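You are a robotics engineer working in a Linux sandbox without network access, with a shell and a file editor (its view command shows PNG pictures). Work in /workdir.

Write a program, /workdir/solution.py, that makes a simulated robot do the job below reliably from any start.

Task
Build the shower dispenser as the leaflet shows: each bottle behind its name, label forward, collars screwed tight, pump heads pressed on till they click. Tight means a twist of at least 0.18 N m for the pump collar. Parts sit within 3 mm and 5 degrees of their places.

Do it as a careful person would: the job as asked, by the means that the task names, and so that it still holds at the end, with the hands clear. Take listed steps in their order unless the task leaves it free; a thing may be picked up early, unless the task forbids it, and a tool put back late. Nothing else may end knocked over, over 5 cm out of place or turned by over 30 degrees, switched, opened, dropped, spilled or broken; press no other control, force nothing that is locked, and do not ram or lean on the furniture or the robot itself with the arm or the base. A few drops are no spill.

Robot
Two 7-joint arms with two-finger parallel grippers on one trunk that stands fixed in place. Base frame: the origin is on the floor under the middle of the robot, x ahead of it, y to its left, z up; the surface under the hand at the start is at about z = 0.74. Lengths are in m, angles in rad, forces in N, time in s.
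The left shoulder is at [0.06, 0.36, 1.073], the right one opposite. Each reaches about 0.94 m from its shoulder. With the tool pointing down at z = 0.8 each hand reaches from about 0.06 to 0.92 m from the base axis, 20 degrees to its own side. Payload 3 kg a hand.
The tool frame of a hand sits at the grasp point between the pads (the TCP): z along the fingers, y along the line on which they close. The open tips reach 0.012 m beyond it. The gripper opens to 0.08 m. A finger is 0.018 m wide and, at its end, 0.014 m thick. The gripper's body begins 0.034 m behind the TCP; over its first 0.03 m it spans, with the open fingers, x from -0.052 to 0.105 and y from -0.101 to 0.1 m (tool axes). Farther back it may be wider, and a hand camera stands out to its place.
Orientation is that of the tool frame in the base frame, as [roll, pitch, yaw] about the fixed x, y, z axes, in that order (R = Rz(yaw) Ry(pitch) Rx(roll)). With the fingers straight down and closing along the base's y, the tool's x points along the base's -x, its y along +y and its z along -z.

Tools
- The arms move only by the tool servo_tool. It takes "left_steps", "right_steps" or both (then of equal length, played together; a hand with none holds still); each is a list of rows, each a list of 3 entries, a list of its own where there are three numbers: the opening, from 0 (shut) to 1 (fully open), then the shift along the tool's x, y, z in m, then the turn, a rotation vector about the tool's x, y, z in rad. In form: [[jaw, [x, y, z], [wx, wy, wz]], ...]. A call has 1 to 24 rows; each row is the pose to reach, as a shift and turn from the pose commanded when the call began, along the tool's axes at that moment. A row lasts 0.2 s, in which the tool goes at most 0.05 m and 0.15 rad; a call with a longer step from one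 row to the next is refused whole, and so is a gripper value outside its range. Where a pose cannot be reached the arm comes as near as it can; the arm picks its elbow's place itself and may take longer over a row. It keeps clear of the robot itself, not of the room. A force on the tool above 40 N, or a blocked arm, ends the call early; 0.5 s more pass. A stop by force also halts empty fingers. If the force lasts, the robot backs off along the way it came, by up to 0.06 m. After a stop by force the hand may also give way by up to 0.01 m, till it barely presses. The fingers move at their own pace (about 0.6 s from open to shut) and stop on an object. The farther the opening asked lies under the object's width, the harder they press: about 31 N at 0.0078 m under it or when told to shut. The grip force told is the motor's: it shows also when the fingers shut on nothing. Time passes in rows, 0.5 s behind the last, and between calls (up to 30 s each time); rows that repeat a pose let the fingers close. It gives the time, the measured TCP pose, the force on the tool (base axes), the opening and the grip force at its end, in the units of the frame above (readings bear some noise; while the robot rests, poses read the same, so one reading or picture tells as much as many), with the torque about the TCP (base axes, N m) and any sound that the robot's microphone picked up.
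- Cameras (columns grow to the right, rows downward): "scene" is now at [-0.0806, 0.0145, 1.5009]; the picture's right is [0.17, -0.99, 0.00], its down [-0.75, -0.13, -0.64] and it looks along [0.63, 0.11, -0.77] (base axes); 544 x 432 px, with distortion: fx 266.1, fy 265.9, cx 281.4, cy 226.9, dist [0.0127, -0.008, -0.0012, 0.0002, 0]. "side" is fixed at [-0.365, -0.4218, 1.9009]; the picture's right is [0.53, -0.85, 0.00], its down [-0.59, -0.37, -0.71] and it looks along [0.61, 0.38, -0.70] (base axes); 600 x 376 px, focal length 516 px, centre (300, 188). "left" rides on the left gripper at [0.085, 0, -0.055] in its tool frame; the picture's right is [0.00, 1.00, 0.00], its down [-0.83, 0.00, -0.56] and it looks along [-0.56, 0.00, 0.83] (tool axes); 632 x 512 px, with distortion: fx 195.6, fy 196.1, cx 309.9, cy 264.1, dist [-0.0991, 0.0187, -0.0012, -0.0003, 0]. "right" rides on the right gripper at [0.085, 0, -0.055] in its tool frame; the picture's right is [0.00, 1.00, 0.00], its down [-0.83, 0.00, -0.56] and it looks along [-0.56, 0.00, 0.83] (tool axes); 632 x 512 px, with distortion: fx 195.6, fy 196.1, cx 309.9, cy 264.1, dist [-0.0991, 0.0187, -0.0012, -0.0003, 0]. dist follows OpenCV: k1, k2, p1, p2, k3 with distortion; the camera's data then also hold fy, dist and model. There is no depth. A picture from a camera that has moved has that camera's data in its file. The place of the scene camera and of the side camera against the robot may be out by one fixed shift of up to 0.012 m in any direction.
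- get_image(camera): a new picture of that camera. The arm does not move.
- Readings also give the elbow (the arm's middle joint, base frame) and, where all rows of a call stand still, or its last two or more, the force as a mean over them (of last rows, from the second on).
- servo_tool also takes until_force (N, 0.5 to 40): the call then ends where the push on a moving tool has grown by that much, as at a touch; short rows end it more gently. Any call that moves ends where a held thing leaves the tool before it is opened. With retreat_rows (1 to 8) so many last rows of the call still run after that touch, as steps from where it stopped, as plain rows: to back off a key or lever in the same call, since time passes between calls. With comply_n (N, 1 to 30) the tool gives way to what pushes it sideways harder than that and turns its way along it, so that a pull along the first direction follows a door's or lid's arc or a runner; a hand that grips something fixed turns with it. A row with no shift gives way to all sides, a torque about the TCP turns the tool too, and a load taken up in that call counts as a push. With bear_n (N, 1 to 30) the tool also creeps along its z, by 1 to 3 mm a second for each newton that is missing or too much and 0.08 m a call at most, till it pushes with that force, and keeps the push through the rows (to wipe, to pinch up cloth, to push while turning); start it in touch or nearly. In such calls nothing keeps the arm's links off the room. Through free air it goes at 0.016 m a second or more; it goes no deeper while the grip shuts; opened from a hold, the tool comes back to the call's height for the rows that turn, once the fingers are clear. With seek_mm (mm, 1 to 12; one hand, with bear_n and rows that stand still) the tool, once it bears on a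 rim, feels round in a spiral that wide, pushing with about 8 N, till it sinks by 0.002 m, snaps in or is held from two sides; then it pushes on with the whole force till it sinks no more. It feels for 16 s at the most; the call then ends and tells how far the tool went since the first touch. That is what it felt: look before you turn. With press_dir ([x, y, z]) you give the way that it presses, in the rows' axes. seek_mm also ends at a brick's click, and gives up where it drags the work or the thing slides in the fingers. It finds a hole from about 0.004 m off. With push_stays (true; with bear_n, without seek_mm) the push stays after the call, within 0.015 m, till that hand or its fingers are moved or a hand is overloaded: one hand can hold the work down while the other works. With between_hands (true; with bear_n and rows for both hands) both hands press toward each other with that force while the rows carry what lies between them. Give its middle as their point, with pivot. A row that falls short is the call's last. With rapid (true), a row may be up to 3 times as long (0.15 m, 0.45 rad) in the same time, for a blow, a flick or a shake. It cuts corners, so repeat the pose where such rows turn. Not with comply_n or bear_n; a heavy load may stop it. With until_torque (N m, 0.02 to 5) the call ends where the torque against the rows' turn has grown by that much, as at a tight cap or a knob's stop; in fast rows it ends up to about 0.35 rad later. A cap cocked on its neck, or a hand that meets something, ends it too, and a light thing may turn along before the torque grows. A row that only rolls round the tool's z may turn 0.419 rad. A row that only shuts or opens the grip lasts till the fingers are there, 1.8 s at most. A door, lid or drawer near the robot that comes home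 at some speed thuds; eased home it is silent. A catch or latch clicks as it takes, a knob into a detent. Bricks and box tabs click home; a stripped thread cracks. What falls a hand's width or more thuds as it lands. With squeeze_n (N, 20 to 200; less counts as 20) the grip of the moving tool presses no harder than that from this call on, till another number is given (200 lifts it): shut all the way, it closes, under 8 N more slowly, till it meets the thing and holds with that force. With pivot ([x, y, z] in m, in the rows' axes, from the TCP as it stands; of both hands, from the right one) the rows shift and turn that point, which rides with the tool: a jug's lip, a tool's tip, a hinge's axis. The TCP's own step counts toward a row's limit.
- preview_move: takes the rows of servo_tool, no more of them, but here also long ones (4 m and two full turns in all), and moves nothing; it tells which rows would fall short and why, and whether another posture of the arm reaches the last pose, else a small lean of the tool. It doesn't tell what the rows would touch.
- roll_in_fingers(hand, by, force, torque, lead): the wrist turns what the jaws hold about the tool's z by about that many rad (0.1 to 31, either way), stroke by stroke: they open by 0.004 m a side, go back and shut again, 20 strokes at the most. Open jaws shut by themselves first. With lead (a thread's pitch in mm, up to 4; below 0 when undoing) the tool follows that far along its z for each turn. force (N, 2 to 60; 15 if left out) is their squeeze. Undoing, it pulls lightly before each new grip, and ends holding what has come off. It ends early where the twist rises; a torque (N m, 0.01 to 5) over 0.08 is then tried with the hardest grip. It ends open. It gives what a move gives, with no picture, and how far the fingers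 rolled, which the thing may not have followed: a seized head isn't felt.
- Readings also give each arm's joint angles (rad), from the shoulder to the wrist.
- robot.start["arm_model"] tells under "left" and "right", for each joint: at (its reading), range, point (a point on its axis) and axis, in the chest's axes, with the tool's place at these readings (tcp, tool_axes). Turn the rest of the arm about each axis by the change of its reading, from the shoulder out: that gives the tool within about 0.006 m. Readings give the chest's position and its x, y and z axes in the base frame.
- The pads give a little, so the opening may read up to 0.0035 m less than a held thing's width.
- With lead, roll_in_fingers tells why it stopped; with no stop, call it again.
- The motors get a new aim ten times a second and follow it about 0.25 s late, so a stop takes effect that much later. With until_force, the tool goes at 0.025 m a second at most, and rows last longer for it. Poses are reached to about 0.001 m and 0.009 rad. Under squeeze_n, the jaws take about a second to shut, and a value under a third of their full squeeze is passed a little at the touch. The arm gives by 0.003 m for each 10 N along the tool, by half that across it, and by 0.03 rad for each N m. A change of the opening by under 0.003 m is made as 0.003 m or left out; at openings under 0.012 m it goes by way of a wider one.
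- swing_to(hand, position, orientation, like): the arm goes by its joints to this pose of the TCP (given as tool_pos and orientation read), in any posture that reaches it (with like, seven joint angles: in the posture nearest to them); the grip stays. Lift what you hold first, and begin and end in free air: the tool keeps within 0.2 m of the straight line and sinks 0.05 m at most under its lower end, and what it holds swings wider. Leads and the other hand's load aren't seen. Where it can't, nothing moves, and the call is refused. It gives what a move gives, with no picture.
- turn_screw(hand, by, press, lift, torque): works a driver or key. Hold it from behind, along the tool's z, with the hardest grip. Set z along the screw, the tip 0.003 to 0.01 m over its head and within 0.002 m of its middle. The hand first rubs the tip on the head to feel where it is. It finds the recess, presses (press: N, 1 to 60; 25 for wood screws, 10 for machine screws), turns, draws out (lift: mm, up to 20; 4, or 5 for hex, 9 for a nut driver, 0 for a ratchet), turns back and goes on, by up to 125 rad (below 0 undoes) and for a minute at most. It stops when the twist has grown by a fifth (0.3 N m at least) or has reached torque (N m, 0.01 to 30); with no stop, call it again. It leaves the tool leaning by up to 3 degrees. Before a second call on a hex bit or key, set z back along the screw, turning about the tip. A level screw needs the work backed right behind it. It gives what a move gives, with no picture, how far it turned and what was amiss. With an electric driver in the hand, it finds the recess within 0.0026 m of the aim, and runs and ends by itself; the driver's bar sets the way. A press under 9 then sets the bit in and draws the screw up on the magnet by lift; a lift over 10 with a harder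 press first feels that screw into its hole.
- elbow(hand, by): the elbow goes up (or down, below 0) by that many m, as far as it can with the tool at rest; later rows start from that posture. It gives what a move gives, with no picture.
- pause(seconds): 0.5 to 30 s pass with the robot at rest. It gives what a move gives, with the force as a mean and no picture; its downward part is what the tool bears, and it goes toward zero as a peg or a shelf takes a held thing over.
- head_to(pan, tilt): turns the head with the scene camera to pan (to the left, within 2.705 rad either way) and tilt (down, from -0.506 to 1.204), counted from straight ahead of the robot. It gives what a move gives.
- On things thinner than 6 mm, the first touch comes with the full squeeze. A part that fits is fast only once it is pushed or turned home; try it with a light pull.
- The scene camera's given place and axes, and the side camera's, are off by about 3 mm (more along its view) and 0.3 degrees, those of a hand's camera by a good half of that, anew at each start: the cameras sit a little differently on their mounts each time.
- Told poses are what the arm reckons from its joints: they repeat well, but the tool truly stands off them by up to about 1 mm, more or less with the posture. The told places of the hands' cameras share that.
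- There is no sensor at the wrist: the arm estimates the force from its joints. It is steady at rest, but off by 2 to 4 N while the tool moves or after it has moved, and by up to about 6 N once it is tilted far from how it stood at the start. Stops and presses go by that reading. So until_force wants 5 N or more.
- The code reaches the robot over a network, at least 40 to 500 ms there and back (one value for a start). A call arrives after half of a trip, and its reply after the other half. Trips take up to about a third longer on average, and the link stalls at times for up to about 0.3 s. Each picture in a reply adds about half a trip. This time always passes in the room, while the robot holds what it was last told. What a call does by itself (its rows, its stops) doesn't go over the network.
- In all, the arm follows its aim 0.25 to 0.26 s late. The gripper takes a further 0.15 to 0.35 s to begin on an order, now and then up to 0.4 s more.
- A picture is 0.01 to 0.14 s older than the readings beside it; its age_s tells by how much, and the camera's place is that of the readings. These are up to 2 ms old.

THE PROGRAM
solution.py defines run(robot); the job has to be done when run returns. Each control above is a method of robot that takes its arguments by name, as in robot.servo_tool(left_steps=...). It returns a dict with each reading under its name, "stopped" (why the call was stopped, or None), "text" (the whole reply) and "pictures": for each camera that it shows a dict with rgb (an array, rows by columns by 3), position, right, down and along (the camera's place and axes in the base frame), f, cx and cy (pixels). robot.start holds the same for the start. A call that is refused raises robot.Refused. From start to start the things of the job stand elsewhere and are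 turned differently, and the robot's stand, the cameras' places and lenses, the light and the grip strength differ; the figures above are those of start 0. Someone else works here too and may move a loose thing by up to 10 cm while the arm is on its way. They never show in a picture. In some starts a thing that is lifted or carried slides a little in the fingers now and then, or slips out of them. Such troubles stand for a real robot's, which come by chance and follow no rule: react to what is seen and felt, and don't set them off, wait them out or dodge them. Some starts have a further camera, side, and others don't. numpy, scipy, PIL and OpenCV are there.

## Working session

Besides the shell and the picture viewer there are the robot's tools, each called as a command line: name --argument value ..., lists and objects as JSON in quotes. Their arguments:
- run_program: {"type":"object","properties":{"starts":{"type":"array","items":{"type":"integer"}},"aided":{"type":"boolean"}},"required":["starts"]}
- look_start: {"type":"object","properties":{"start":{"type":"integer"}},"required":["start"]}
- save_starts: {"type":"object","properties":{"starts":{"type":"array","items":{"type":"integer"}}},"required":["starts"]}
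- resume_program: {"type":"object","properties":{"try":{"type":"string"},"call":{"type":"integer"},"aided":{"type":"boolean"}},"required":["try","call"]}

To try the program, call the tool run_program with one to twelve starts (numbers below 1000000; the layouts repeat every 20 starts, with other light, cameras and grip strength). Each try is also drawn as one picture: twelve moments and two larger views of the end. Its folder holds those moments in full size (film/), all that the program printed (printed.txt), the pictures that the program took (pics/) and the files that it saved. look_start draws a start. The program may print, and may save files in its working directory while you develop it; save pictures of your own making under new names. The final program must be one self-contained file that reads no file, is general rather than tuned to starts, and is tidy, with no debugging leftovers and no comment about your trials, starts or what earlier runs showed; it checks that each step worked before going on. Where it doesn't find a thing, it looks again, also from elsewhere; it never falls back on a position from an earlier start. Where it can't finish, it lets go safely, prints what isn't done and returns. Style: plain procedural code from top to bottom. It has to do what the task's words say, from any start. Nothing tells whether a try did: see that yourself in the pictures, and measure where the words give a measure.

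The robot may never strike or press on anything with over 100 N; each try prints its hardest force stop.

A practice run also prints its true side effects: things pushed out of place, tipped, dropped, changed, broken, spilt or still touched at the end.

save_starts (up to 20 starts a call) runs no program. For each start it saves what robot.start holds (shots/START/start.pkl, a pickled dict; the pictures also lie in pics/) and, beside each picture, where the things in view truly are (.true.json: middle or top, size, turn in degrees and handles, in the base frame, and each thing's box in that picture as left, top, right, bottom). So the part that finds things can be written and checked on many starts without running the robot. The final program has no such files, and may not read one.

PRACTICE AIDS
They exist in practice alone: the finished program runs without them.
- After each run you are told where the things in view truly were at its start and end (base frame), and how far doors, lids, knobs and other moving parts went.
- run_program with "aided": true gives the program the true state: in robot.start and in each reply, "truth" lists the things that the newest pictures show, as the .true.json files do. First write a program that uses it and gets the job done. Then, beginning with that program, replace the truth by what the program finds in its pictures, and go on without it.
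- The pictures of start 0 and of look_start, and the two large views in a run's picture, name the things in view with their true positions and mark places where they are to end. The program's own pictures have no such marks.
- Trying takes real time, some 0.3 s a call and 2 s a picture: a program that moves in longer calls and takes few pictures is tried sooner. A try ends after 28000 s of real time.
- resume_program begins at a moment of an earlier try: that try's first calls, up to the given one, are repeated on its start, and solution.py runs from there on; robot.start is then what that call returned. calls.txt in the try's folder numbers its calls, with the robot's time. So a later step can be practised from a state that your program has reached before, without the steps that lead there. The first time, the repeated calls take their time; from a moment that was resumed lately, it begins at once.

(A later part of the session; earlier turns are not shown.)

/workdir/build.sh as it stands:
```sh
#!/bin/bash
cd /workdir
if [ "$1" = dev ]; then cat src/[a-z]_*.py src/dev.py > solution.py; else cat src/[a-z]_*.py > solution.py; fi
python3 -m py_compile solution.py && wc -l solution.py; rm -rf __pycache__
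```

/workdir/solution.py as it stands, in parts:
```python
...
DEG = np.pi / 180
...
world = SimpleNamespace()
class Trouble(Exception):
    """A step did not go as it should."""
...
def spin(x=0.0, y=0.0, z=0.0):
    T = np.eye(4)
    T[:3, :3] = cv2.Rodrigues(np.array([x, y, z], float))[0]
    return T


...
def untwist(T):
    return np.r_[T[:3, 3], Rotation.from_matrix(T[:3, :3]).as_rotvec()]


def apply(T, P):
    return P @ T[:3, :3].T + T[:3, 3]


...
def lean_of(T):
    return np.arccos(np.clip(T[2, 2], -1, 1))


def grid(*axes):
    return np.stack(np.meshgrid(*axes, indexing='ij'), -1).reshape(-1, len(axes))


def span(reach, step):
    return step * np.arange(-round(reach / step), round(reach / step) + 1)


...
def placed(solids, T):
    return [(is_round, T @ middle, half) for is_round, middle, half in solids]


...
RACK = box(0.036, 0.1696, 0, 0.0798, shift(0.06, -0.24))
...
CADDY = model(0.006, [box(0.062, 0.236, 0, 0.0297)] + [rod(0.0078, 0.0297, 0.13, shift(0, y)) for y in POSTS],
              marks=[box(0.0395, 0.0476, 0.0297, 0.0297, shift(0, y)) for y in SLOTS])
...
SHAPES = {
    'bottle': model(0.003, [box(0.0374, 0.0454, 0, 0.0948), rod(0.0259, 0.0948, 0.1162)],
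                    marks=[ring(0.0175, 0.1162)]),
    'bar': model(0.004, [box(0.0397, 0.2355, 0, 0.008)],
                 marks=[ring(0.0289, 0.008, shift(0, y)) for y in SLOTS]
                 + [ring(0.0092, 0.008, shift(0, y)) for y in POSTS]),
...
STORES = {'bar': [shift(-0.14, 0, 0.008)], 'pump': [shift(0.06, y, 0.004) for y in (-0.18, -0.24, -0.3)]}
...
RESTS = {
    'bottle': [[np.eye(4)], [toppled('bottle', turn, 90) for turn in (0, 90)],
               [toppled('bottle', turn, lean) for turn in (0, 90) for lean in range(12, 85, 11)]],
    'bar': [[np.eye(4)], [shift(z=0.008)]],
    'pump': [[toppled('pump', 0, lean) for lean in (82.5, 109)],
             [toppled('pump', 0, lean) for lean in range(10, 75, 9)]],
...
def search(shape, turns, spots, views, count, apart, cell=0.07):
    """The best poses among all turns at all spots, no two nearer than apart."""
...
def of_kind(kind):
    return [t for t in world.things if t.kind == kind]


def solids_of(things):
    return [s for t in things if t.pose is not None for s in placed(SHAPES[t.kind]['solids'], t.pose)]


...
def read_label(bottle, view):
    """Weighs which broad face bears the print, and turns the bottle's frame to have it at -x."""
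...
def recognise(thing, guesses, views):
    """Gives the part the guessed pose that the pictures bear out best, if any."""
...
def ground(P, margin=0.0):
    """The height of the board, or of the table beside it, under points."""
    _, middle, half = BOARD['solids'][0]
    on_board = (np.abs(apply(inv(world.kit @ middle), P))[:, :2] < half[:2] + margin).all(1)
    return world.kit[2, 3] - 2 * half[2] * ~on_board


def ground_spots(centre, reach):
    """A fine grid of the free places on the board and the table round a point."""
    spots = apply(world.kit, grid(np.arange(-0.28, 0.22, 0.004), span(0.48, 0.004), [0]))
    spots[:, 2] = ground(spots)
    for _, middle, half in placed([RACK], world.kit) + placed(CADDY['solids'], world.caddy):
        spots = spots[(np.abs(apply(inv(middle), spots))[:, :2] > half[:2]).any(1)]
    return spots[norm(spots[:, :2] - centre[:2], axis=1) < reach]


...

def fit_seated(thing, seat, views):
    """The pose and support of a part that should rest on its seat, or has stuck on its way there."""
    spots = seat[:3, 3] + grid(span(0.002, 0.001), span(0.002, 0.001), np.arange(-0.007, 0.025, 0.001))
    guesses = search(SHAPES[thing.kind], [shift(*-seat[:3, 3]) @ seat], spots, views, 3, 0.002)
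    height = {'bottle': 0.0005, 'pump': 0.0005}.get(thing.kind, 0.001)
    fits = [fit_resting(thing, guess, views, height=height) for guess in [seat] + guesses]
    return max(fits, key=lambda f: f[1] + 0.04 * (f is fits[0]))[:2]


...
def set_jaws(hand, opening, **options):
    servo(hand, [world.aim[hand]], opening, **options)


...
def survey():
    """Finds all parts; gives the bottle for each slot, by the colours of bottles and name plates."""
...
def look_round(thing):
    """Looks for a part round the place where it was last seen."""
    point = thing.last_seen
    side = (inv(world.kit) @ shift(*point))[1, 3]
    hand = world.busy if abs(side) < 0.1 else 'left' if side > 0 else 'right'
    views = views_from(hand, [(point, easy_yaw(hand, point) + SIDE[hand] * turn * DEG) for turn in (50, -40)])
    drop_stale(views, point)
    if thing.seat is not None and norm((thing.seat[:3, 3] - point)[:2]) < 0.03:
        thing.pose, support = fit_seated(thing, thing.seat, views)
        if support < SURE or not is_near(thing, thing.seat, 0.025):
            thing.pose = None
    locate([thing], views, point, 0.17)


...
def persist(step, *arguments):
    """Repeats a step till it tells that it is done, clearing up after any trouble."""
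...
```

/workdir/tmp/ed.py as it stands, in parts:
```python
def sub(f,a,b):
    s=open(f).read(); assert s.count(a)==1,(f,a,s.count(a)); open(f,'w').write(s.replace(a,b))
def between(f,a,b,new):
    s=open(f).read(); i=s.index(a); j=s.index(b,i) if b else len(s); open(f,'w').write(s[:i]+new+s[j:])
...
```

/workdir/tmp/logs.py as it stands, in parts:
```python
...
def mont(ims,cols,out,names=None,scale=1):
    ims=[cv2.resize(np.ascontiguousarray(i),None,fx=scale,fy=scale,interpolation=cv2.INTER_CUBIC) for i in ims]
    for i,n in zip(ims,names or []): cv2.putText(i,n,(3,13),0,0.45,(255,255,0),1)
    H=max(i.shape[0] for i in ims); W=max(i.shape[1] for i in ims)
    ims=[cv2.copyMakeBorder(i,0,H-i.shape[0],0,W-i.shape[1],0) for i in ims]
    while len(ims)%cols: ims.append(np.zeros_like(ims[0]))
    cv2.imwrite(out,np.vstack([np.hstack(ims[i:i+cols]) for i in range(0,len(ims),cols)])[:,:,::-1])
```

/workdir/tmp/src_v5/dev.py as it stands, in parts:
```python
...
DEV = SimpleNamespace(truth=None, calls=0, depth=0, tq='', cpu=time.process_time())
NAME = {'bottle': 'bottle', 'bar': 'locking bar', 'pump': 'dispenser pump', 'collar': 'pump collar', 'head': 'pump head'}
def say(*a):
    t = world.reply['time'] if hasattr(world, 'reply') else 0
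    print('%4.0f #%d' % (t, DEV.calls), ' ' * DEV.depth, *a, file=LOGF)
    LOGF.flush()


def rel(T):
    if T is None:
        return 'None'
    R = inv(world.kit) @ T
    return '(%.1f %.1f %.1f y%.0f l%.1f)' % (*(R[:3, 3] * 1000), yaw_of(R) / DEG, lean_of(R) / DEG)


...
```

```bash
cd /workdir && sed -n 260,480p src/g_steps.py; cat src/dev.py; cat tmp/inj_topple.py tmp/inj_move.py
```

```text
def faces(thing, goal):
    turned = min(abs(wrap(yaw_of(thing.pose) - yaw_of(goal) - turn * DEG)) for turn in KINDS[thing.kind].alike)
    return turned < 3.5 * DEG and lean_of(thing.pose) < 4 * DEG


def free_hand():
    """Puts back what is still held, unless it is a head on its stem, and opens the fingers."""
    hand, thing = world.busy, world.held
    wait(1.0)
    world.aim[hand] = tool_pose(hand)
    if thing and holds(hand):
        back = (thing.seat if world.fast and thing.seat is not None else world.origin) @ inv(world.in_hand)
        if norm((world.aim[hand] - back)[:2, 3]) > 0.01:
            travel(hand, shift(z=KINDS[thing.kind].above) @ back)
        drop = max(0, (world.aim[hand] - back)[2, 3] + 0.002)
        move(hand, shift(z=-drop) @ world.aim[hand], until_force=8)
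        let_go(hand)
    elif thing:
        world.held = None
        lose(thing, world.aim[hand][:3, 3])
    if world.opening[hand] == 0:
        set_jaws(hand, reading(hand, 'opening') + 0.01)


def regain():
    """After trouble: frees the hand, looks for what is missing, and checks the caddy's place."""
    for tries_left in (2, 1, 0):
        try:
            free_hand()
            find_missing()
            travel(world.busy, viewpoint(world.busy, world.caddy[:3, 3], yaw_of(world.caddy)))
            look_at_caddy(world.busy)
            return
        except Trouble:
            if not tries_left:
                raise


def persist(step, *arguments):
    """Repeats a step till it tells that it is done, clearing up after any trouble."""
    reason = 'a part does not come to sit in its place'
    for _ in range(18):
        try:
            if step(*arguments):
                return
        except Trouble as error:
            reason = str(error)
            regain()
    raise Trouble(reason)


def bring(thing, slot, base):
    """Takes a part to its seat, or to a place from which it can be taken there."""
    thing.seat = seat_of(thing.kind, slot)
    fallen = thing.kind == 'bottle' and has_fallen(thing)
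    if thing.kind == 'bottle' and not fallen:
        make_sure_of_label(thing)
    grasp = NO_WAY if fallen else plan_grasp(thing, thing.seat, KINDS[thing.kind].alike)
    if grasp is NO_WAY:
        grasp, thing.seat, base = plan_relay(thing, thing.seat), None, None
    pick(thing, grasp)
    goal = lower(thing, grasp.hand, grasp.goal, base)
    let_go(grasp.hand)
    see_at(thing, goal, look(grasp.hand))


def install(thing, slot, base=None):
    """One try at putting a part in its place; tells whether it sits there."""
    def sits():
        seat = seat_of(thing.kind, slot)
        return is_near(thing, seat, 0.002) and faces(thing, seat)

    if thing.kind == 'head':
        if not is_near(thing, seat_of('head', slot), 0.012):
            bring(thing, slot, base)
        elif not faces(thing, world.caddy):
            turn_spout(thing)
        if is_near(thing, seat_of('head', slot), 0.012):
            press_home(thing)
    elif not sits():
        bring(thing, slot, base)
    if sits():
        thing.slot = slot
    return thing.slot is not None


def turn_spout(head):
    """Turns a head on its stem till the spout points to the front."""
    turn = spin(z=wrap(yaw_of(world.caddy) - yaw_of(head.pose)))
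    grasp = plan_grasp(head, head.pose @ turn, [0])
    if grasp is NO_WAY:
        raise Trouble('there is no way to turn a pump head')
    pick(head, grasp)
    move(grasp.hand, head.pose @ turn @ inv(world.in_hand), step=0.01)
    let_go(grasp.hand)


def press_home(head):
    """Presses on a head's top with the shut fingers, which seats it fully and sets it straight.
    Then looks at it from the side, where its spout stands out against the bar."""
    hand, touch = plan_press(head.pose[:3, 3] + [0, 0, 0.034])
    use(hand)
    travel(hand, touch, 0)
    press_down(hand, 0.024)
    move(hand, shift(z=0.02) @ touch)
    set_jaws(hand, 0.06)
    see_at(head, shift(*head.pose[:3, 3]) @ spin(z=yaw_of(world.caddy)), look(hand))


# ---------------------------------------------------------------- screwing

def stroke(hand, point, low, high, squeeze):
    """One turn of the collar to the right, ended gently; gives the twist that it then holds against."""
    move(hand, hand_pose(point, high), 0.042)
    set_jaws(hand, 0, squeeze_n=squeeze)
    if not 0.029 < reading(hand, 'opening') < 0.037:
        raise Trouble('the fingers did not close on the collar')
    unloaded = reading(hand, 'wrist_torque')[2]
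    sink = 0.0005 + PITCH * (high - low) / (2 * np.pi)
    move(hand, hand_pose(point - [0, 0, sink], low + 7 * DEG), until_torque=0.28)
    for _ in range(4):
        servo(hand, [world.aim[hand] @ spin(z=turn * DEG) for turn in (3.5, 7)])
        loaded = reading(hand, 'wrist_torque')[2]
        if loaded - unloaded > 0.3 or split(hand, world.aim[hand])[3] < low + 7 * DEG:
            break
    set_jaws(hand, 0.042, squeeze_n=200)
    return loaded - reading(hand, 'wrist_torque')[2]


def screw(collar):
    """Turns a collar down till two strokes in a row show well over the twist that is asked;
    tells whether it is then down on its neck."""
    hand, low, high = plan_strokes(collar)
    use(hand)
    height = world.kit[2, 3] + 0.13
    travel(hand, hand_pose((*collar.pose[:2, 3], height + 0.045), high), 0.046)
    view, _ = look_at_caddy(hand)
    see_at(collar, collar.pose, view)
    point = np.r_[collar.pose[:2, 3], height]
    move(hand, hand_pose(point + [0, 0, 0.035], high), step=0.02)
    if move(hand, hand_pose(point, high), until_force=8) and world.aim[hand][2, 3] > height + 0.002:
        raise Trouble('the hand met something on its way to the collar')
    twists = [0, 0]
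    while min(twists[-2:]) < 0.22 or sum(twists[-2:]) < 0.6:
        if (len(twists) - 6) * (high - low) > 1000 * DEG:
            raise Trouble('a collar does not get tight')
        twists.append(stroke(hand, point, low, high, 25 + 2 * sum(0.13 < t < 0.3 for t in twists)))
    rise(hand, 0.045)
    view, _ = look_at_caddy(hand)
    seat = shift(*collar.pose[:2, 3], world.kit[2, 3] + SCREWED_SEAT)
    see_at(collar, seat, view)
    return is_near(collar, seat, 0.002)


# ---------------------------------------------------------------- the job

def in_slot(kind, slot):
    return next(t for t in of_kind(kind) if t.slot == slot)


def install_bottles(bottles):
    """One try with the next bottle, one that has fallen over last; tells whether all are in."""
    slot = min((slot for slot in range(3) if bottles[slot].slot is None), key=lambda s: has_fallen(bottles[s]))
    install(bottles[slot], slot)
    return all(bottle.slot is not None for bottle in bottles.values())


def install_any(kind, slot, under):
    """One try with the loose part of a kind that is at the slot already, or is the easiest to bring."""
    seat = seat_of(kind, slot)
    thing = min((t for t in of_kind(kind) if t.slot is None),
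                key=lambda t: -1 if is_near(t, seat, 0.03) else plan_grasp(t, seat, KINDS[kind].alike).cost)
    return install(thing, slot, in_slot(under, slot))


def build(undone):
    persist(install_bottles, survey())
    undone.remove('bottles')
    persist(install, of_kind('bar')[0], 1)
    undone.remove('locking bar')
    for slot in (2, 1, 0):
        persist(install_any, 'pump', slot, 'bottle')
    undone.remove('pumps')
    for slot in (2, 1, 0):
        persist(install_any, 'collar', slot, 'pump')
        persist(screw, in_slot('collar', slot))
    undone.remove('collars')
    for slot in (2, 1, 0):
        persist(install_any, 'head', slot, 'pump')
    undone.remove('pump heads')


def stand_clear():
    """Takes the working hand away from the work, empty."""
    if world.busy:
        free_hand()
        park(world.busy)


def run(robot):
    kinds = ['bar'] + ['bottle', 'pump', 'collar', 'head'] * 3
    vars(world).update(robot=robot, reply=robot.start, kit=None, busy=None, held=None, fast=False, mount={}, bias={})
    world.things = [SimpleNamespace(kind=kind, pose=None, last_seen=None, seat=None, slot=None, hue=None,
                                    label_weight=0.0) for kind in kinds]
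    world.correction = {hand: np.eye(4) for hand in HANDS}
    world.opening = {hand: 0.08 for hand in HANDS}
    world.aim = {hand: tool_pose(hand) for hand in HANDS}
    undone = ['bottles', 'locking bar', 'pumps', 'collars', 'pump heads']
    try:
        build(undone)
    except (Trouble, robot.Refused) as error:
        print(f'Stopped: {error}. Not done: {", ".join(undone)}.')
    try:
        stand_clear()
    except (Trouble, robot.Refused) as error:
        print(f'The hand is not clear of the work: {error}.')
    if not undone:
        print('The dispenser is built.')


# ================================================================ development wrapper
import pickle, time, traceback, functools
np.set_printoptions(precision=1, suppress=True, linewidth=220)
LOG = []
LOGF = open('log.txt', 'w')
DEV = SimpleNamespace(truth=None, calls=0, depth=0, tq='', cpu=time.process_time())
NAME = {'bottle': 'bottle', 'bar': 'locking bar', 'pump': 'dispenser pump', 'collar': 'pump collar', 'head': 'pump head'}


def say(*a):
    t = world.reply['time'] if hasattr(world, 'reply') else 0
    print('%4.0f #%d' % (t, DEV.calls), ' ' * DEV.depth, *a, file=LOGF)
    LOGF.flush()


def rel(T):
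    if T is None:
        return 'None'
    R = inv(world.kit) @ T
    return '(%.1f %.1f %.1f y%.0f l%.1f)' % (*(R[:3, 3] * 1000), yaw_of(R) / DEG, lean_of(R) / DEG)


def off(thing):
    if DEV.truth is None or thing.pose is None:
        return ''
    c = []
    for e in DEV.truth:
        if NAME[thing.kind] in e['name'] and 'foot_top_z' in e:
            T = shift(e['centre'][0], e['centre'][1], e['foot_top_z'][0]) @ spin(z=(e['yaw'] + 90) * DEG)
            c.append((T @ shift(0.0085) if thing.kind == 'head' else T, e))
    if not c:
        return 'no truth'
    T, e = min(c, key=lambda x: norm(x[0][:3, 3] - thing.pose[:3, 3]))
    return 'err %s y%.0f true tilt %s' % ((thing.pose - T)[:3, 3] * 1000, wrap(yaw_of(thing.pose) - yaw_of(T)) / DEG, e['tilt'])


class Spy:
    def __init__(self, robot):
        self.robot, self.start, self.Refused = robot, robot.start, robot.Refused

    def __getattr__(self, name):
        def call(**kw):
            r = getattr(self.robot, name)(**kw)
            DEV.calls += 1
            if 'truth' in r and r.get('pictures'):
                DEV.truth = r['truth']
            LOG.append(dict(call=name, n=DEV.calls, kw={k: v for k, v in kw.items() if 'steps' not in k},
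                            r={k: v for k, v in r.items() if k not in ('truth', 'pictures', 'text')}))
            if name == 'get_image':
                p = dict(r['pictures'][kw['camera']])
                p['png'] = cv2.imencode('.webp', p.pop('rgb'), [cv2.IMWRITE_WEBP_QUALITY, 101])[1] if False else cv2.imencode('.png', p.pop('rgb'), [cv2.IMWRITE_PNG_COMPRESSION, 3])[1]
                DEV.pic = p
            if r.get('heard'):
                say('HEARD', r['heard'])
            if r.get('stopped') and 'as much as was asked' not in r['stopped']:
                say('STOP', r['stopped'])
            for k in r if name != 'elbow' else ():
                if not k.startswith(('left_', 'right_', 'chest', 'head ', 'stopped', 'time', 'text', 'truth', 'pictures', 'taken', 'heard', 'stops so', 'hardest')) and 'allow a turn' not in k:
                    say('NOTE', k, str(r[k])[:100])
            if 'until_torque' in kw and r['stopped']:
                DEV.tq = r['stopped'][11:17]
            return r
        return call


def _init(self, message):
    Exception.__init__(self, message)
    say('TROUBLE', message)
Trouble.__init__ = _init


def hook(name, after=None, before=None):
    inner = globals()[name]
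    @functools.wraps(inner)
    def outer(*a, **k):
        if before:
            before(*a, **k)
        out = inner(*a, **k)
        if after:
            after(out, *a, **k)
        return out
    globals()[name] = outer


def _snap(view, hand):
    LOG.append(dict(tag=traceback.extract_stack()[-5].name + '/' + traceback.extract_stack()[-3].name, hand=hand, pic=DEV.pic, T=view['tool'].copy(), opening=view['opening'], truth=DEV.truth,
                    n=DEV.calls, time=world.reply['time'], kit=world.kit, caddy=getattr(world, 'caddy', None), mount=dict(world.mount), bias=dict(world.bias), origin=getattr(world, 'origin', None),
                    things=[dict(vars(t)) for t in world.things], held=[t is world.held for t in world.things], in_hand=getattr(world, 'in_hand', None)))


def gdesc(g):
    if np.isinf(g.cost):
        return 'NONE'
    return '%s cost %.1f tilt %.0f yaw %.0f open %.0f' % (g.hand, g.cost, lean_of(g.take @ DOWN) / DEG, yaw_of(g.take @ DOWN) / DEG, g.opening * 1000)


hook('snapshot', _snap)
hook('find_kit', lambda out, v: say('kit', None if out is None else (out[:3, 3] * 1000, round(yaw_of(out) / DEG, 2))))
hook('calibrate', lambda out, h, v, s: say('calibrated', h, out[:3, 3] * 1000, round(yaw_of(out) / DEG, 2)))
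hook('survey', lambda out: [say('found', t.kind, rel(t.pose), t.hue and round(t.hue, 2), round(t.label_weight, 1), off(t)) for t in world.things])
hook('install', lambda out, t, s, b=None: say('INSTALLED' if out else 'NOT YET', t.kind, rel(t.pose), off(t), 'cpu %.0f' % (time.process_time() - DEV.cpu)), lambda t, s, b=None: say('== install', t.kind, s, rel(t.pose)))
hook('pick', lambda out, t, g: say('picked', 'open %.1f' % (reading(g.hand, 'opening') * 1000), reading(g.hand, 'grip_force')), lambda t, g: say('pick', gdesc(g), rel(g.goal)))
hook('check_loose_parts', lambda out, v, t: say('hover', rel(t.pose), off(t)))
def _held(out, t, v):
    d = untwist(inv(t.pose) @ out)
    say('held change', d[:3] * 1000, d[3:] / DEG, off(SimpleNamespace(kind=t.kind, pose=out)))
hook('fit_held', _held)
hook('seat_over', lambda out, b, g, v: say('seat', rel(out), 'base', off(b)))
hook('lower', lambda out, t, h, g, b: say('lowered dz %.1f' % ((world.aim[h] @ world.in_hand - out)[2, 3] * 1000), reading(h, 'contact_force')))
hook('press_down', lambda out, h, d: say('pressed', reading(h, 'contact_force'), rel(world.aim[h])))
hook('see_at', lambda out, t, g, v: say('seen', rel(t.pose), '%.2f' % DEV.sup, off(t)))
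hook('stroke', lambda out, h, p, lo, hi, s: (say('stroke %.0f squeeze %d twist %.2f' % ((hi - lo) / DEG, s, out), DEV.tq), setattr(DEV, 'tq', '')))
hook('locate', lambda out, ts, v, c, r: DEV.miss and say('locate', ts[0].kind, [rel(t.pose) for t in DEV.miss]), lambda ts, v, c, r: setattr(DEV, 'miss', [t for t in ts if t.pose is None]))
hook('is_fast', lambda out, h: DEV.was or say('NOTE PULL', out, DEV.sup), lambda h: setattr(DEV, 'was', world.fast))
hook('lose', lambda out, t, p: say('LOSE', t.kind))
hook('plan_relay', lambda out, t, g: say('RELAY', rel(out.goal)))
_fit = fit
def fit(*a, **k):
    out = _fit(*a, **k)
    DEV.fit = out
    return out
hook('follow_caddy', lambda out, v: say('caddy', rel(world.caddy), '%.2f %.2f %.2f' % (yaw_of(inv(world.kit) @ world.caddy) / DEG, *DEV.fit[1:]), 'LOST' if out is None else ''))
hook('fit_seated', lambda out, t, s, v: setattr(DEV, 'sup', out[1]))
_run = run


def run(robot):
    try:
        _run(Spy(robot))
    except Exception as error:
        traceback.print_exc(file=LOGF)
        print('CRASH', repr(error)[:100])
    say('END cpu %.0f' % (time.process_time() - DEV.cpu))
    pickle.dump(LOG, open('log.pkl', 'wb'))

# ---- practice: topple one bottle, then stop once the bottles are in
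_pick = pick
def pick(thing, grasp):
    _pick(thing, grasp)
    if not hasattr(DEV, 'rng'):
        DEV.rng = np.random.default_rng(int(world.robot.start['left_tool_pos'][0] * 1e4)); DEV.k = DEV.rng.integers(3)
    DEV.k -= 1
    if DEV.k == -1:
        h = grasp.hand
        rise(h, 0.035, 0.016); T0 = world.aim[h]
        a = DEV.rng.uniform(-np.pi, np.pi)
        T1 = shift(*T0[:3, 3]) @ spin(z=DEV.rng.uniform(-.5, .5)) @ spin(0.5 * np.cos(a) * 0.5, 0.55 * np.sign(np.sin(a))) @ shift(*-T0[:3, 3]) @ T0
        move(h, T1, step=0.02); set_jaws(h, 0.06); rise(h, 0.06); move(h, shift(z=0.06) @ T0, 0)
        raise Trouble('INJECTED drop')
def build(undone):
    persist(install_bottles, survey())
    undone.remove('bottles')

# ---- practice: put parts in hemmed-in places first
def shove(thing, x, y, yaw):
    goal = world.kit @ shift(x, y, 0) @ spin(z=yaw * DEG)
    grasp = plan_grasp(thing, goal, KINDS[thing.kind].alike)
    say('NOTE SHOVE', thing.kind, gdesc(grasp), rel(goal))
    if grasp is NO_WAY:
        return
    pick(thing, grasp); goal = lower(thing, grasp.hand, grasp.goal, None); let_go(grasp.hand); see_at(thing, goal, look(grasp.hand))
_survey = survey
def survey():
    out = _survey()
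    rng = np.random.default_rng(int(world.robot.start['left_tool_pos'][0] * 1e4))
    ky = lambda t: (inv(world.kit) @ t.pose)[1, 3]
    shove(of_kind('bar')[0], rng.uniform(-.088, -.072), rng.uniform(-.02, .03), rng.uniform(-6, 6))
    shove(max(of_kind('collar'), key=ky), rng.uniform(.012, .017), -.275, 0)
    shove(max(of_kind('head'), key=ky), -.028, -.187, rng.uniform(-10, 10))
    return out
```

```bash
cd /workdir && ls runs/036_start1002 runs/036_start1002/pics runs/036_start1002/film; cat runs/036_start1002/printed.txt; cat tmp/ed.py tmp/h.py tmp/logs.py tmp/resume.py
```

```text
runs/036_start1002:
calls.txt
film
film.png
pics
printed.txt
solution.py

runs/036_start1002/film:
00_0s.png
01_19s.png
02_39s.png
03_86s.png
04_103s.png
05_122s.png
06_185s.png
07_252s.png
08_353s.png
09_458s.png
10_562s.png
11_631s.png

runs/036_start1002/pics:
000_left.json
000_left.png
000_right.json
000_right.png
000_scene.json
000_scene.png
002_left.json
002_left.png
004_right.json
004_right.png
011_right.json
011_right.png
014_right.json
014_right.png
018_right.json
018_right.png
024_left.json
024_left.png
028_left.json
028_left.png
032_left.json
032_left.png
036_left.json
036_left.png
040_left.json
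040_left.png
048_left.json
048_left.png
051_left.json
051_left.png
059_left.json
059_left.png
063_left.json
063_left.png
066_left.json
066_left.png
076_left.json
076_left.png
080_left.json
080_left.png
084_left.json
084_left.png
087_left.json
087_left.png
091_left.json
091_left.png
097_right.json
097_right.png
100_right.json
100_right.png
103_right.json
103_right.png
107_right.json
107_right.png
110_right.json
110_right.png
114_right.json
114_right.png
120_left.json
120_left.png
124_left.json
124_left.png
127_left.json
127_left.png
132_left.json
132_left.png
135_left.json
135_left.png
139_left.json
139_left.png
142_left.json
142_left.png
145_left.json
145_left.png
151_right.json
151_right.png
154_right.json
154_right.png
157_right.json
157_right.png
161_right.json
161_right.png
164_right.json
164_right.png
167_right.json
167_right.png
173_left.json
173_left.png
176_left.json
176_left.png
179_left.json
179_left.png
184_left.json
184_left.png
187_left.json
187_left.png
191_left.json
191_left.png
194_left.json
194_left.png
197_left.json
197_left.png
202_right.json
202_right.png
205_right.json
205_right.png
209_right.json
209_right.png
213_right.json
213_right.png
216_right.json
216_right.png
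220_right.json
220_right.png
225_left.json
225_left.png
228_left.json
228_left.png
232_left.json
232_left.png
Stopped: a bottle is not to be found. Not done: bottles, locking bar, pumps, collars, pump heads.
def sub(f,a,b):
    s=open(f).read(); assert s.count(a)==1,(f,a,s.count(a)); open(f,'w').write(s.replace(a,b))
def between(f,a,b,new):
    s=open(f).read(); i=s.index(a); j=s.index(b,i) if b else len(s); open(f,'w').write(s[:i]+new+s[j:])
A,B,C,D,E,F,G=['/workdir/src/'+n+'.py' for n in('a_base','b_shapes','c_vision','d_parts','e_plan','f_move','g_steps')]
V='/workdir/src/dev.py'
import sys,os,pickle,time,glob
os.environ.setdefault('OPENBLAS_NUM_THREADS','1')
sys.path[:0]=['/workdir/tmp']
from logs import load,pic,mont
for f in sorted(glob.glob('/workdir/src/[a-z]_*.py')): exec(compile(open(f).read(),f,'exec'),globals())
cv2.setNumThreads(1)
np.set_printoptions(precision=2,suppress=True,linewidth=200)
def mk(e):
    p=pic(e); v=make_view(p,e['hand'],e['T'],e['opening']); v['rgb']=p['rgb']; v['tag']=e['tag']; return v
def kit_true(L):
    C=[t for e in L if 'pic' in e for t in e['truth'] if t['name']=='locking bar'][0]['centre']; return shift(C[0]+.14,C[1],.752)
def told(L): return {h:[inv(e['T'])@camera_pose(e['pic']) for e in L if 'pic' in e and e['hand']==h][0] for h in HANDS}
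def draw(v,Es,crop=None,scale=3,pad=12):
    uvs=[pixels(v,apply(inv(camera_of(v)),E[:,:3])) for E in Es]; uv=np.vstack(uvs)
    if crop is None: crop=np.r_[np.maximum(uv.min(0)-pad,0),np.minimum(uv.max(0)+pad,[632,512])].astype(int)
    x0,y0,x1,y1=crop; im=cv2.resize(v['rgb'][y0:y1,x0:x1],None,fx=scale,fy=scale,interpolation=cv2.INTER_CUBIC)
    for uv,col in zip(uvs,[(255,0,0),(0,255,255),(255,255,0),(0,255,0),(255,0,255)]*9):
        for p in (uv-[x0,y0]+0.5)*scale-0.5: cv2.circle(im,(int(round(p[0])),int(round(p[1]))),1 if scale>1.5 else 0,col,-1)
    return im[::-1,::-1]
NAME={'bottle':'bottle','bar':'locking bar','pump':'dispenser pump','collar':'pump collar','head':'pump head'}
def true_things(truth):
    out=[]
    for e in truth:
        for k,n in NAME.items():
            if n in e['name']:
                T=shift(e['centre'][0],e['centre'][1],e['foot_top_z'][0])@spin(z=(e['yaw']+90)*DEG)
                out.append(SimpleNamespace(kind=k,name=e['name'],pose=T@shift(0.0085) if k=='head' else T,tilt=e['tilt']))
    return out
def restore(e):
    """world as it was at a logged picture; gives the view (aligned)"""
    world.kit=e['kit']; world.caddy=e.get('caddy',e['kit']); world.mount=dict(e['mount']); world.things=[SimpleNamespace(**t) for t in e['things']]
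    world.held=next((t for t,h in zip(world.things,e['held']) if h),None); world.in_hand=e['in_hand']; world.busy=e['hand']
    v=mk(e)
    if world.held: world.held.pose=v['tool']@world.in_hand
    if world.kit is not None: align(v)
    if world.held: world.held.pose=v['tool']@world.in_hand
    return v
def at(L,n): return next(e for e in L if 'pic' in e and e['n']==n)
import pickle,cv2,numpy as np,glob
def load(run):
    f=glob.glob(f'/workdir/runs/{run}/log.pkl')[0]
    return pickle.load(open(f,'rb'))
def pic(e):
    p=dict(e['pic'])
    if 'png' in p: p['rgb']=cv2.imdecode(p['png'],1)
    return p
def mont(ims,cols,out,names=None,scale=1):
    ims=[cv2.resize(np.ascontiguousarray(i),None,fx=scale,fy=scale,interpolation=cv2.INTER_CUBIC) for i in ims]
    for i,n in zip(ims,names or []): cv2.putText(i,n,(3,13),0,0.45,(255,255,0),1)
    H=max(i.shape[0] for i in ims); W=max(i.shape[1] for i in ims)
    ims=[cv2.copyMakeBorder(i,0,H-i.shape[0],0,W-i.shape[1],0) for i in ims]
    while len(ims)%cols: ims.append(np.zeros_like(ims[0]))
    cv2.imwrite(out,np.vstack([np.hstack(ims[i:i+cols]) for i in range(0,len(ims),cols)])[:,:,::-1])
"""resume.py RUN CALL experiment.py : builds a solution.py that restores the world at that call and runs experiment(robot)"""
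import sys,base64,glob
sys.path.insert(0,'/workdir/tmp')
from logs import *
run,n,exp=sys.argv[1],int(sys.argv[2]),sys.argv[3]
L=load(run); P=[e for e in L if 'pic' in e]
e=[e for e in P if e['n']<=n][-1]; nxt=([x for x in P if x['n']>n] or [e])[0]
def plain(x):
    if isinstance(x,np.ndarray): return ('A',x.tolist())
    if isinstance(x,dict): return {k:plain(v) for k,v in x.items()}
    if isinstance(x,list): return [plain(v) for v in x]
    if isinstance(x,np.generic): return x.item()
    return x
S=plain({k:e.get(k) for k in('kit','caddy','mount','bias','things','held','in_hand','hand','origin')})
src=''.join(open(f).read() for f in sorted(glob.glob('/workdir/src/[a-z]_*.py')))+open('/workdir/src/dev.py').read()
src+='''
STATE=%r
def unplain(x):
    if isinstance(x,tuple): return np.array(x[1])
    if isinstance(x,dict): return {k:unplain(v) for k,v in x.items()}
    if isinstance(x,list): return [unplain(v) for v in x]
    return x
def _run(robot):
    S=unplain(STATE); DEV.calls=%d
    r=robot.pause(seconds=0.5)
    things=[SimpleNamespace(**{'seat':None,**t}) for t in S['things']]
    bias=S['bias'] or {h:np.eye(4) for h in HANDS}
    vars(world).update(robot=robot,reply=r,kit=S['kit'],caddy=S['kit'] if S['caddy'] is None else S['caddy'],busy=S['hand'],mount=S['mount'],bias=bias,correction=dict(bias),things=things,in_hand=S['in_hand'],origin=S['origin'],fast=False,width=r[S['hand']+'_opening'],
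        held=next((t for t,h in zip(things,S['held']) if h),None),opening={h:0 if r[h+'_grip_force']>5 else r[h+'_opening'] for h in HANDS})
    world.aim={h:tool_pose(h) for h in HANDS}
    experiment(robot)
'''%(S,n)+open(exp).read()
open('/workdir/solution.py','w').write(src)
```

View /workdir/runs/036_start1002/film.png

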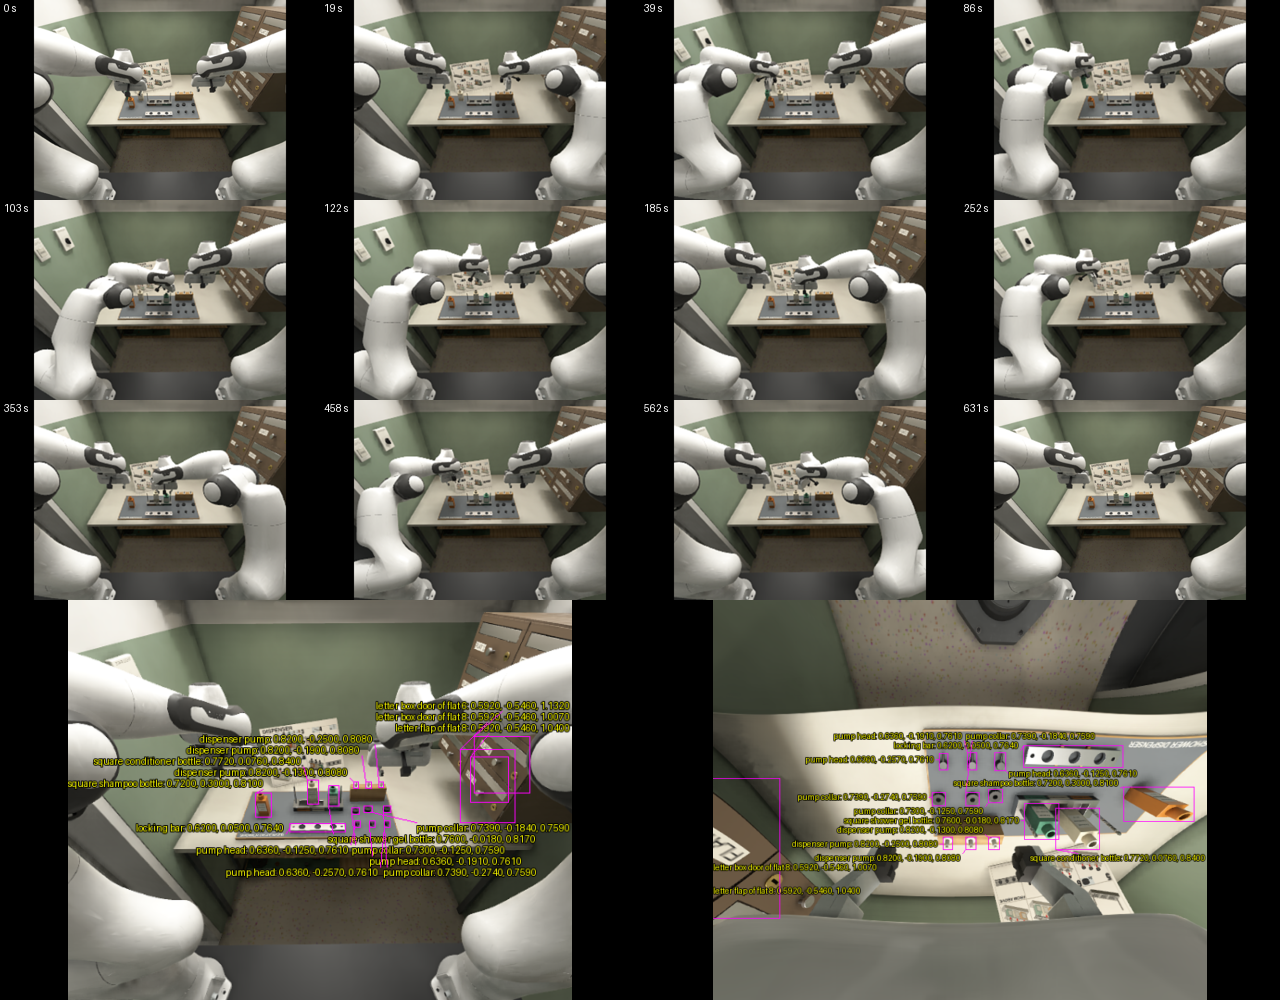

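View /workdir/runs/036_start1002/pics/076_left.png

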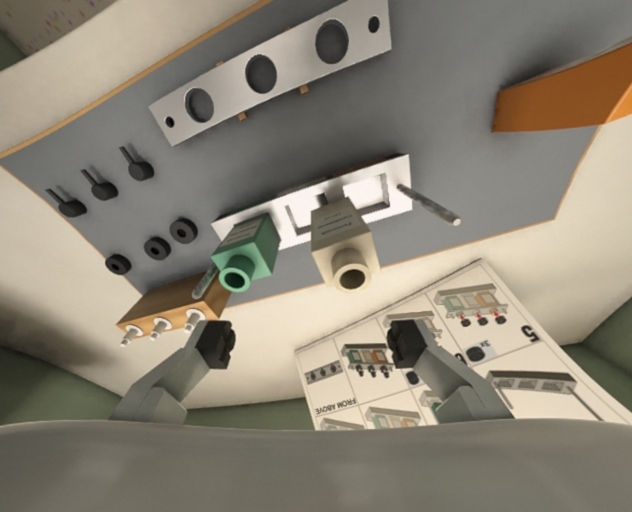

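```bash
cd /workdir && sed -n 62,78p runs/036_start1002/calls.txt | cut -c1-260; grep -l "left the\|leaves\|slipped\|has left" runs/*/log.txt | wc -l; for f in $(grep -l "left the\|slipped" runs/0[23]*/log.txt); do echo == $f; grep -B2 -A6 -m1 "left the\|slipped" $f | cut -c1-170; done | head -150
```

```text
62 130.8 s servo_tool
63 132.2 s pause
64 132.5 s get_image
65 166.2 s servo_tool
66 167.7 s pause
67 167.9 s get_image
68 169.9 s servo_tool
69 171.4 s pause
70 171.7 s get_image
71 175.1 s servo_tool
72 176.5 s pause
73 176.8 s get_image
74 178.3 s servo_tool
75 181.5 s servo_tool
76 183.5 s servo_tool
77 185.0 s pause
78 185.3 s get_image
11
== runs/022_start72/log.txt
 166 #98  picked open 24.9 37.1
 166 #99  HEARD thud
 166 #99  STOP stopped in row 10 (left hand): the held thing left the tool; the commanded pose is now the measured one
 168 #99  TROUBLE stopped in row 10 (left hand): the held thing left the tool; the commanded pose is now the measured one
 170 #100  LOSE bottle
 179 #108  locate bottle ['(46.4 226.1 19.8 y-67 l88.7)']
 189 #111  caddy (0.0 0.1 -0.0 y-0 l0.0) -0.00 0.69 1.00 
 189 #111  == install bottle 0 (46.4 226.1 19.8 y-67 l88.7)
 189 #111  RELAY (-115.0 250.0 22.7 y90 l90.0)
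== runs/023_start90/log.txt
  91 #49  hover (71.3 177.9 0.1 y167 l0.2) err [0.5 0.4 0.3] y-0 true tilt 0
  98 #53  picked open 25.8 33.0
  98 #54  STOP stopped in row 5 (left hand): the held thing left the tool; the commanded pose is now the measured one
  99 #54  TROUBLE stopped in row 5 (left hand): the held thing left the tool; the commanded pose is now the measured one
 101 #55  LOSE bottle
 111 #63  locate bottle ['(72.4 177.9 0.0 y171 l0.2)']
 116 #66  caddy (0.0 -0.0 -0.0 y0 l0.0) 0.03 0.70 1.00 
 116 #66  == install bottle 1 (72.4 177.9 0.0 y171 l0.2)
 120 #69  pick left cost 1.5 tilt 0 yaw -155 open 50 (0.0 -0.0 7.0 y0 l0.0)
== runs/023_start91/log.txt
  95 #52  hover (41.3 181.9 0.1 y-23 l0.1) err [ 0.3  0.1 -0.1] y-0 true tilt 0
 102 #56  picked open 25.1 24.1
 102 #57  STOP stopped in row 5 (left hand): the held thing left the tool; the commanded pose is now the measured one
 104 #57  TROUBLE stopped in row 5 (left hand): the held thing left the tool; the commanded pose is now the measured one
 106 #58  LOSE bottle
 116 #66  locate bottle ['(42.9 181.7 -0.0 y-23 l0.3)']
 121 #69  caddy (0.0 0.2 0.0 y0 l0.0) 0.01 0.66 1.00 
 121 #69  == install bottle 1 (42.9 181.7 -0.0 y-23 l0.3)
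 124 #72  pick left cost 0.3 tilt 0 yaw -30 open 50 (0.0 0.2 7.0 y0 l0.0)
== runs/027_start95/log.txt
 764 #497  hover (-115.4 -174.8 0.0 y0 l0.0) err [ 0.6 -0.2 -0.2] y0 true tilt 0
 770 #501  picked open 20.4 32.9
 770 #502  STOP stopped in row 7 (right hand): the held thing left the tool; the commanded pose is now the measured one
 771 #502  TROUBLE stopped in row 7 (right hand): the held thing left the tool; the commanded pose is now the measured one
 773 #503  LOSE head
 782 #511  locate head ['(-115.3 -174.2 -0.1 y-14 l0.0)']
 788 #514  caddy (0.0 0.5 -0.0 y-0 l0.0) -0.05 0.65 1.00 
 788 #514  == install head 0 (-115.3 -174.2 -0.1 y-14 l0.0)
 788 #514  pick right cost 1.9 tilt 0 yaw 0 open 36 (-0.1 -67.5 143.0 y-0 l0.0)
== runs/035_start101/log.txt
 163 #96  hover (-140.2 0.0 7.2 y-0 l0.2) err [-0.2  0.1 -1.1] y-0 true tilt 0
 169 #100  picked open 39.4 43.2
 169 #101  STOP stopped in row 5 (right hand): the held thing left the tool; the commanded pose is now the measured one
 170 #101  TROUBLE stopped in row 5 (right hand): the held thing left the tool; the commanded pose is now the measured one
 172 #102  LOSE bar
 183 #111  locate bar ['(-139.7 1.0 7.2 y0 l3.5)']
 189 #114  caddy (-0.1 -0.0 -0.0 y0 l0.0) 0.04 0.67 1.00 
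 189 #114  == install bar 1 (-139.7 1.0 7.2 y0 l3.5)
 189 #114  pick right cost 3.9 tilt 0 yaw 90 open 64 (-0.1 -0.0 102.0 y0 l0.0)
```

```bash
cd /workdir && sed -n 40,66p runs/036_start1002/calls.txt | cut -c1-200; sed -n 1,3p runs/036_start1002/calls.txt; python3 - <<'E'
import sys; sys.path.insert(0,'tmp')
from logs import *
ims=[cv2.imread(f'runs/036_start1002/pics/{n}_left.png')[:,:,::-1] for n in ('059','063','066','076','080','084')]
mont(ims,3,'tmp/m.png',['059','063','066','076','080','084'],0.7)
E
```

```text
40 96.2 s pause
41 96.4 s get_image
42 97.9 s servo_tool
43 99.9 s servo_tool
44 101.7 s servo_tool
45 103.1 s servo_tool
46 104.5 s pause
47 104.8 s get_image
48 107.1 s servo_tool
49 108.6 s pause
50 108.8 s get_image
51 111.9 s servo_tool
52 113.3 s pause
53 113.6 s get_image
54 115.7 s servo_tool
55 118.4 s servo_tool
56 120.6 s servo_tool
57 122.4 s pause
58 123.7 s servo_tool
59 125.7 s servo_tool
60 127.1 s pause
61 127.4 s get_image
62 130.8 s servo_tool
63 132.2 s pause
64 132.5 s get_image
65 166.2 s servo_tool
66 167.7 s pause
1 1.4 s pause
2 1.6 s get_image
3 3.3 s pause
```

View /workdir/tmp/m.png

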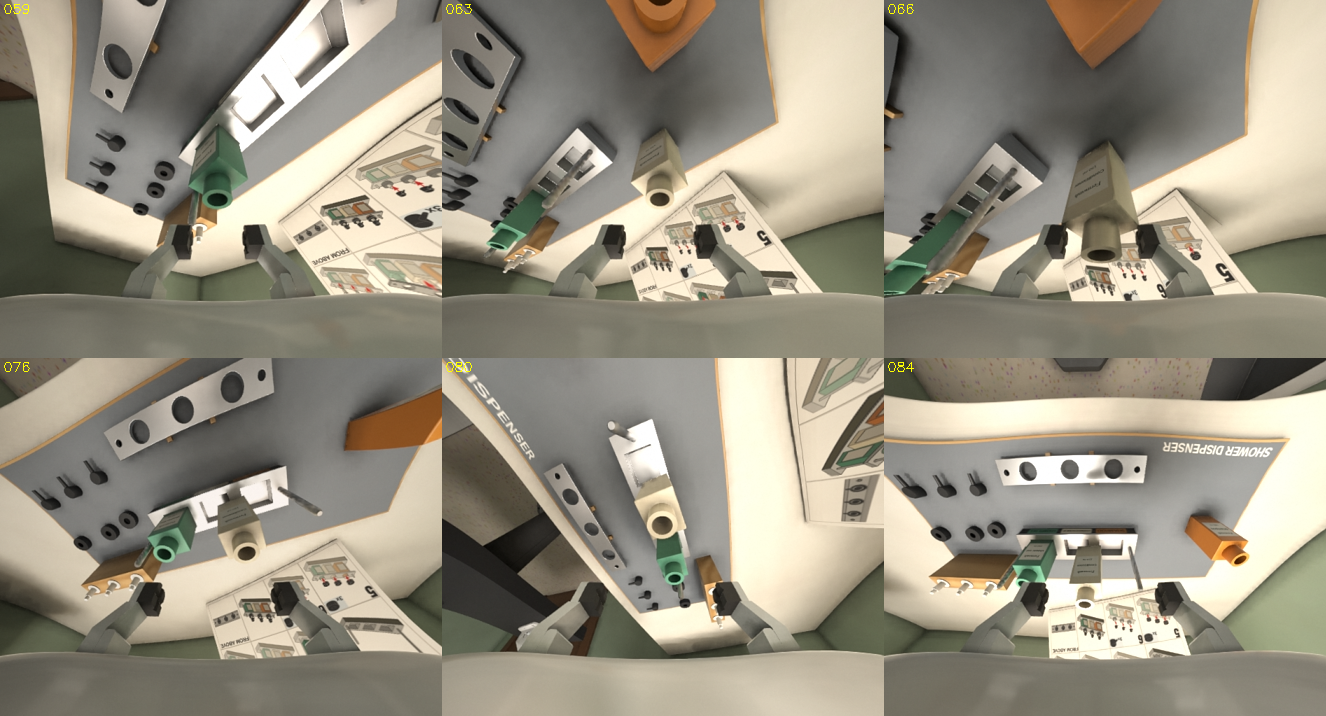

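```bash
cd /workdir/tmp && python3 - <<'E'
from ed import *
between(D,"def ground_spots(centre, reach):","def fit_seated(",'''def resting_spots(centre, reach, raised):
    """A fine grid round a point: of the free places on the board and the table or, if raised,
    of those on the tops of the bigger things that stand there."""
    spots = apply(world.kit, grid(np.arange(-0.28, 0.22, 0.004), span(0.48, 0.004), [0]))
    spots = spots[norm(spots[:, :2] - centre[:2], axis=1) < reach]
    spots[:, 2] = ground(spots)

    def over(middle, half, margin):
        return (np.abs(apply(inv(middle), spots))[:, :2] < half[:2] + margin).all(1)

    fixed = placed([RACK], world.kit) + placed(CADDY['solids'][:1], world.caddy)
    if not raised:
        return spots[~np.any([over(middle, half, 0) for _, middle, half in fixed], axis=0)]
    built = [solid for solid in solids_of(t for t in world.things if t.slot is not None) if not solid[0]]
    return np.vstack([spots[over(middle, half, 0.012)] * [1, 1, 0] + [0, 0, middle[2, 3] + half[2] - sunk]
                      for _, middle, half in fixed + built for sunk in (0, 0.008, 0.016)])


def resting_guesses(kind, rests, spots, views):
    """The likeliest poses of a part in one of the given rests, turned any way."""
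    upright = len(rests) == 1 and lean_of(rests[0]) == 0
    step = {'bar': 4, 'collar': 360}.get(kind, 15 if upright else 8)
    yaws = np.arange(0, 180 if upright and kind in ('bar', 'bottle') else 360, step) * DEG
    if not len(spots):
        return []
    return [pose for rest in rests
            for pose in search(SHAPES[kind], [spin(z=yaw) @ rest for yaw in yaws], spots, views, 8, 0.012)]


def locate(things, views, centre, reach, levels=(False,)):
    """Looks for parts of one kind where they are kept, then wherever they can rest within reach of centre."""
    kind = things[0].kind
    for rests, raised in [(None, False), *product(RESTS[kind], levels)]:
        missing = [t for t in things if t.pose is None]
        if not missing:
            break
        if rests is None:
            guesses = [world.kit @ store for store in STORES.get(kind, [])]
        else:
            guesses = resting_guesses(kind, rests, resting_spots(centre, reach, raised), views)
        for thing in missing:
            thing.label_weight = 0
            if recognise(thing, guesses, views) and kind == 'bottle':
                for view in views:
                    read_label(thing, view)


''')
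sub(G,"locate([thing], views, point, 0.17)","locate([thing], views, point, 0.17, (False, True))")
E
cat > inj_drop.py <<'E'

# ---- practice: let parts go in the middle of their carry
DROP = SimpleNamespace(rng=None, done=[], armed=None)
_pick = pick
def pick(thing, grasp):
    _pick(thing, grasp)
    if DROP.rng is None:
        DROP.rng = np.random.default_rng(int(world.robot.start['left_tool_pos'][0] * 1e4) + int(world.robot.start['pictures']['left']['f'] * 100))
    DROP.armed = None
    if thing.kind in DROP_KINDS and not any(t is thing for t in DROP.done) and DROP.rng.uniform() < DROP_SHARE:
        DROP.armed = DROP.rng.uniform(*DROP_RANGE)
    DROP.done.append(thing)
_servo = servo
def servo(hand, poses, opening=None, **options):
    if DROP.armed is None or not world.held or norm((poses[-1] - world.aim[hand])[:2, 3]) < 0.03:
        return _servo(hand, poses, opening, **options)
    k = int(DROP.armed * len(poses)) - 1
    say('NOTE DROP', world.held.kind, 'at %.2f' % DROP.armed)
    DROP.armed = None
    poses = (list(poses) + [poses[-1]] * 4)[:max(k, 0) + 3]
    steps = [untwist(inv(world.aim[hand]) @ T) for T in poses]
    rows = [[0.0 if i < k else float((world.width + 0.006) / 0.08), d[:3].tolist(), d[3:].tolist()] for i, d in enumerate(steps)]
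    world.reply = world.robot.servo_tool(**{f'{hand}_steps': rows})
    world.aim[hand] = poses[-1]
    set_jaws(hand, 0)
    raise Trouble('INJECTED drop')
_look_round = look_round
def look_round(thing):
    t0 = time.process_time()
    _look_round(thing)
    say('NOTE round', thing.kind, rel(thing.pose), 'cpu %.0f' % (time.process_time() - t0), [(e['name'][-14:], np.round(1000 * apply(inv(world.kit), np.array(e['centre']))), e['yaw'], e['tilt']) for e in DEV.truth or () if NAME[thing.kind] in e['name']])
    if thing.pose is None:
        DROP.failed = getattr(DROP, 'failed', 0) + 1
        if DROP.failed >= DROP_GIVE_UP:
            raise RuntimeError('not found')
E
cd /workdir && ./build.sh dev && cat tmp/inj_drop.py >> solution.py && cat >> solution.py <<'E'
DROP_KINDS, DROP_SHARE, DROP_RANGE, DROP_GIVE_UP = ('bottle', 'bar'), 0.7, (0.2, 1.0), 1
def build(undone):
    persist(install_bottles, survey())
    undone.remove('bottles')
    persist(install, of_kind('bar')[0], 1)
    undone.remove('locking bar')
E
cat tmp/sum.py
```

```text
1748 solution.py
import sys,glob,re
import numpy as np
for d in sorted(sum([glob.glob('/workdir/runs/'+p) for p in sys.argv[1:]],[])):
    try: lines=open(d+'/log.txt').read().splitlines()
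    except: continue
    print('=====',d.split('/')[-1],lines[-1].strip()[:60])
    cur='';tw=[];tilt=[];clicks=0
    for l in lines:
        if '== install' in l: cur=' '.join(l.split('== install ')[1].split()[:2])
        m=re.search(r'twist (-?[\d.]+) (\S*)',l)
        if m and 'stroke' in l: tw.append(m.group(1).replace('0.','.')+('*' if m.group(2) else ''))
        elif tw and 'seen' in l: print('    tw',cur,' '.join(tw)); tw=[]
        if 'HEARD' in l and 'snap' in l: clicks+=1; continue
        if any(k in l for k in('TROUBLE','NOTE','HEARD','LOSE','RELAY','NOT YET','LOST','Error','Traceback')): print('  [%s]'%cur,l.strip()[:150])
        if 'locate' in l and cur and l.count("'")==2: print('  [%s]'%cur,l.strip()[:150])
        m=re.search(r'held change \[(.*?)\] \[(.*?)\]',l)
        if m:
            a,b=[np.array(x.split(),float) for x in m.groups()]
            if np.linalg.norm(a)>1.5 or np.linalg.norm(b)>3: print('  [%s]'%cur,l.strip()[:150])
        m=re.search(r'INSTALLED (\w+).*true tilt (\d+)',l)
        if m and int(m.group(2))>1: print('  [%s]'%cur,l.strip()[:150])
    print('    clicks',clicks)
```

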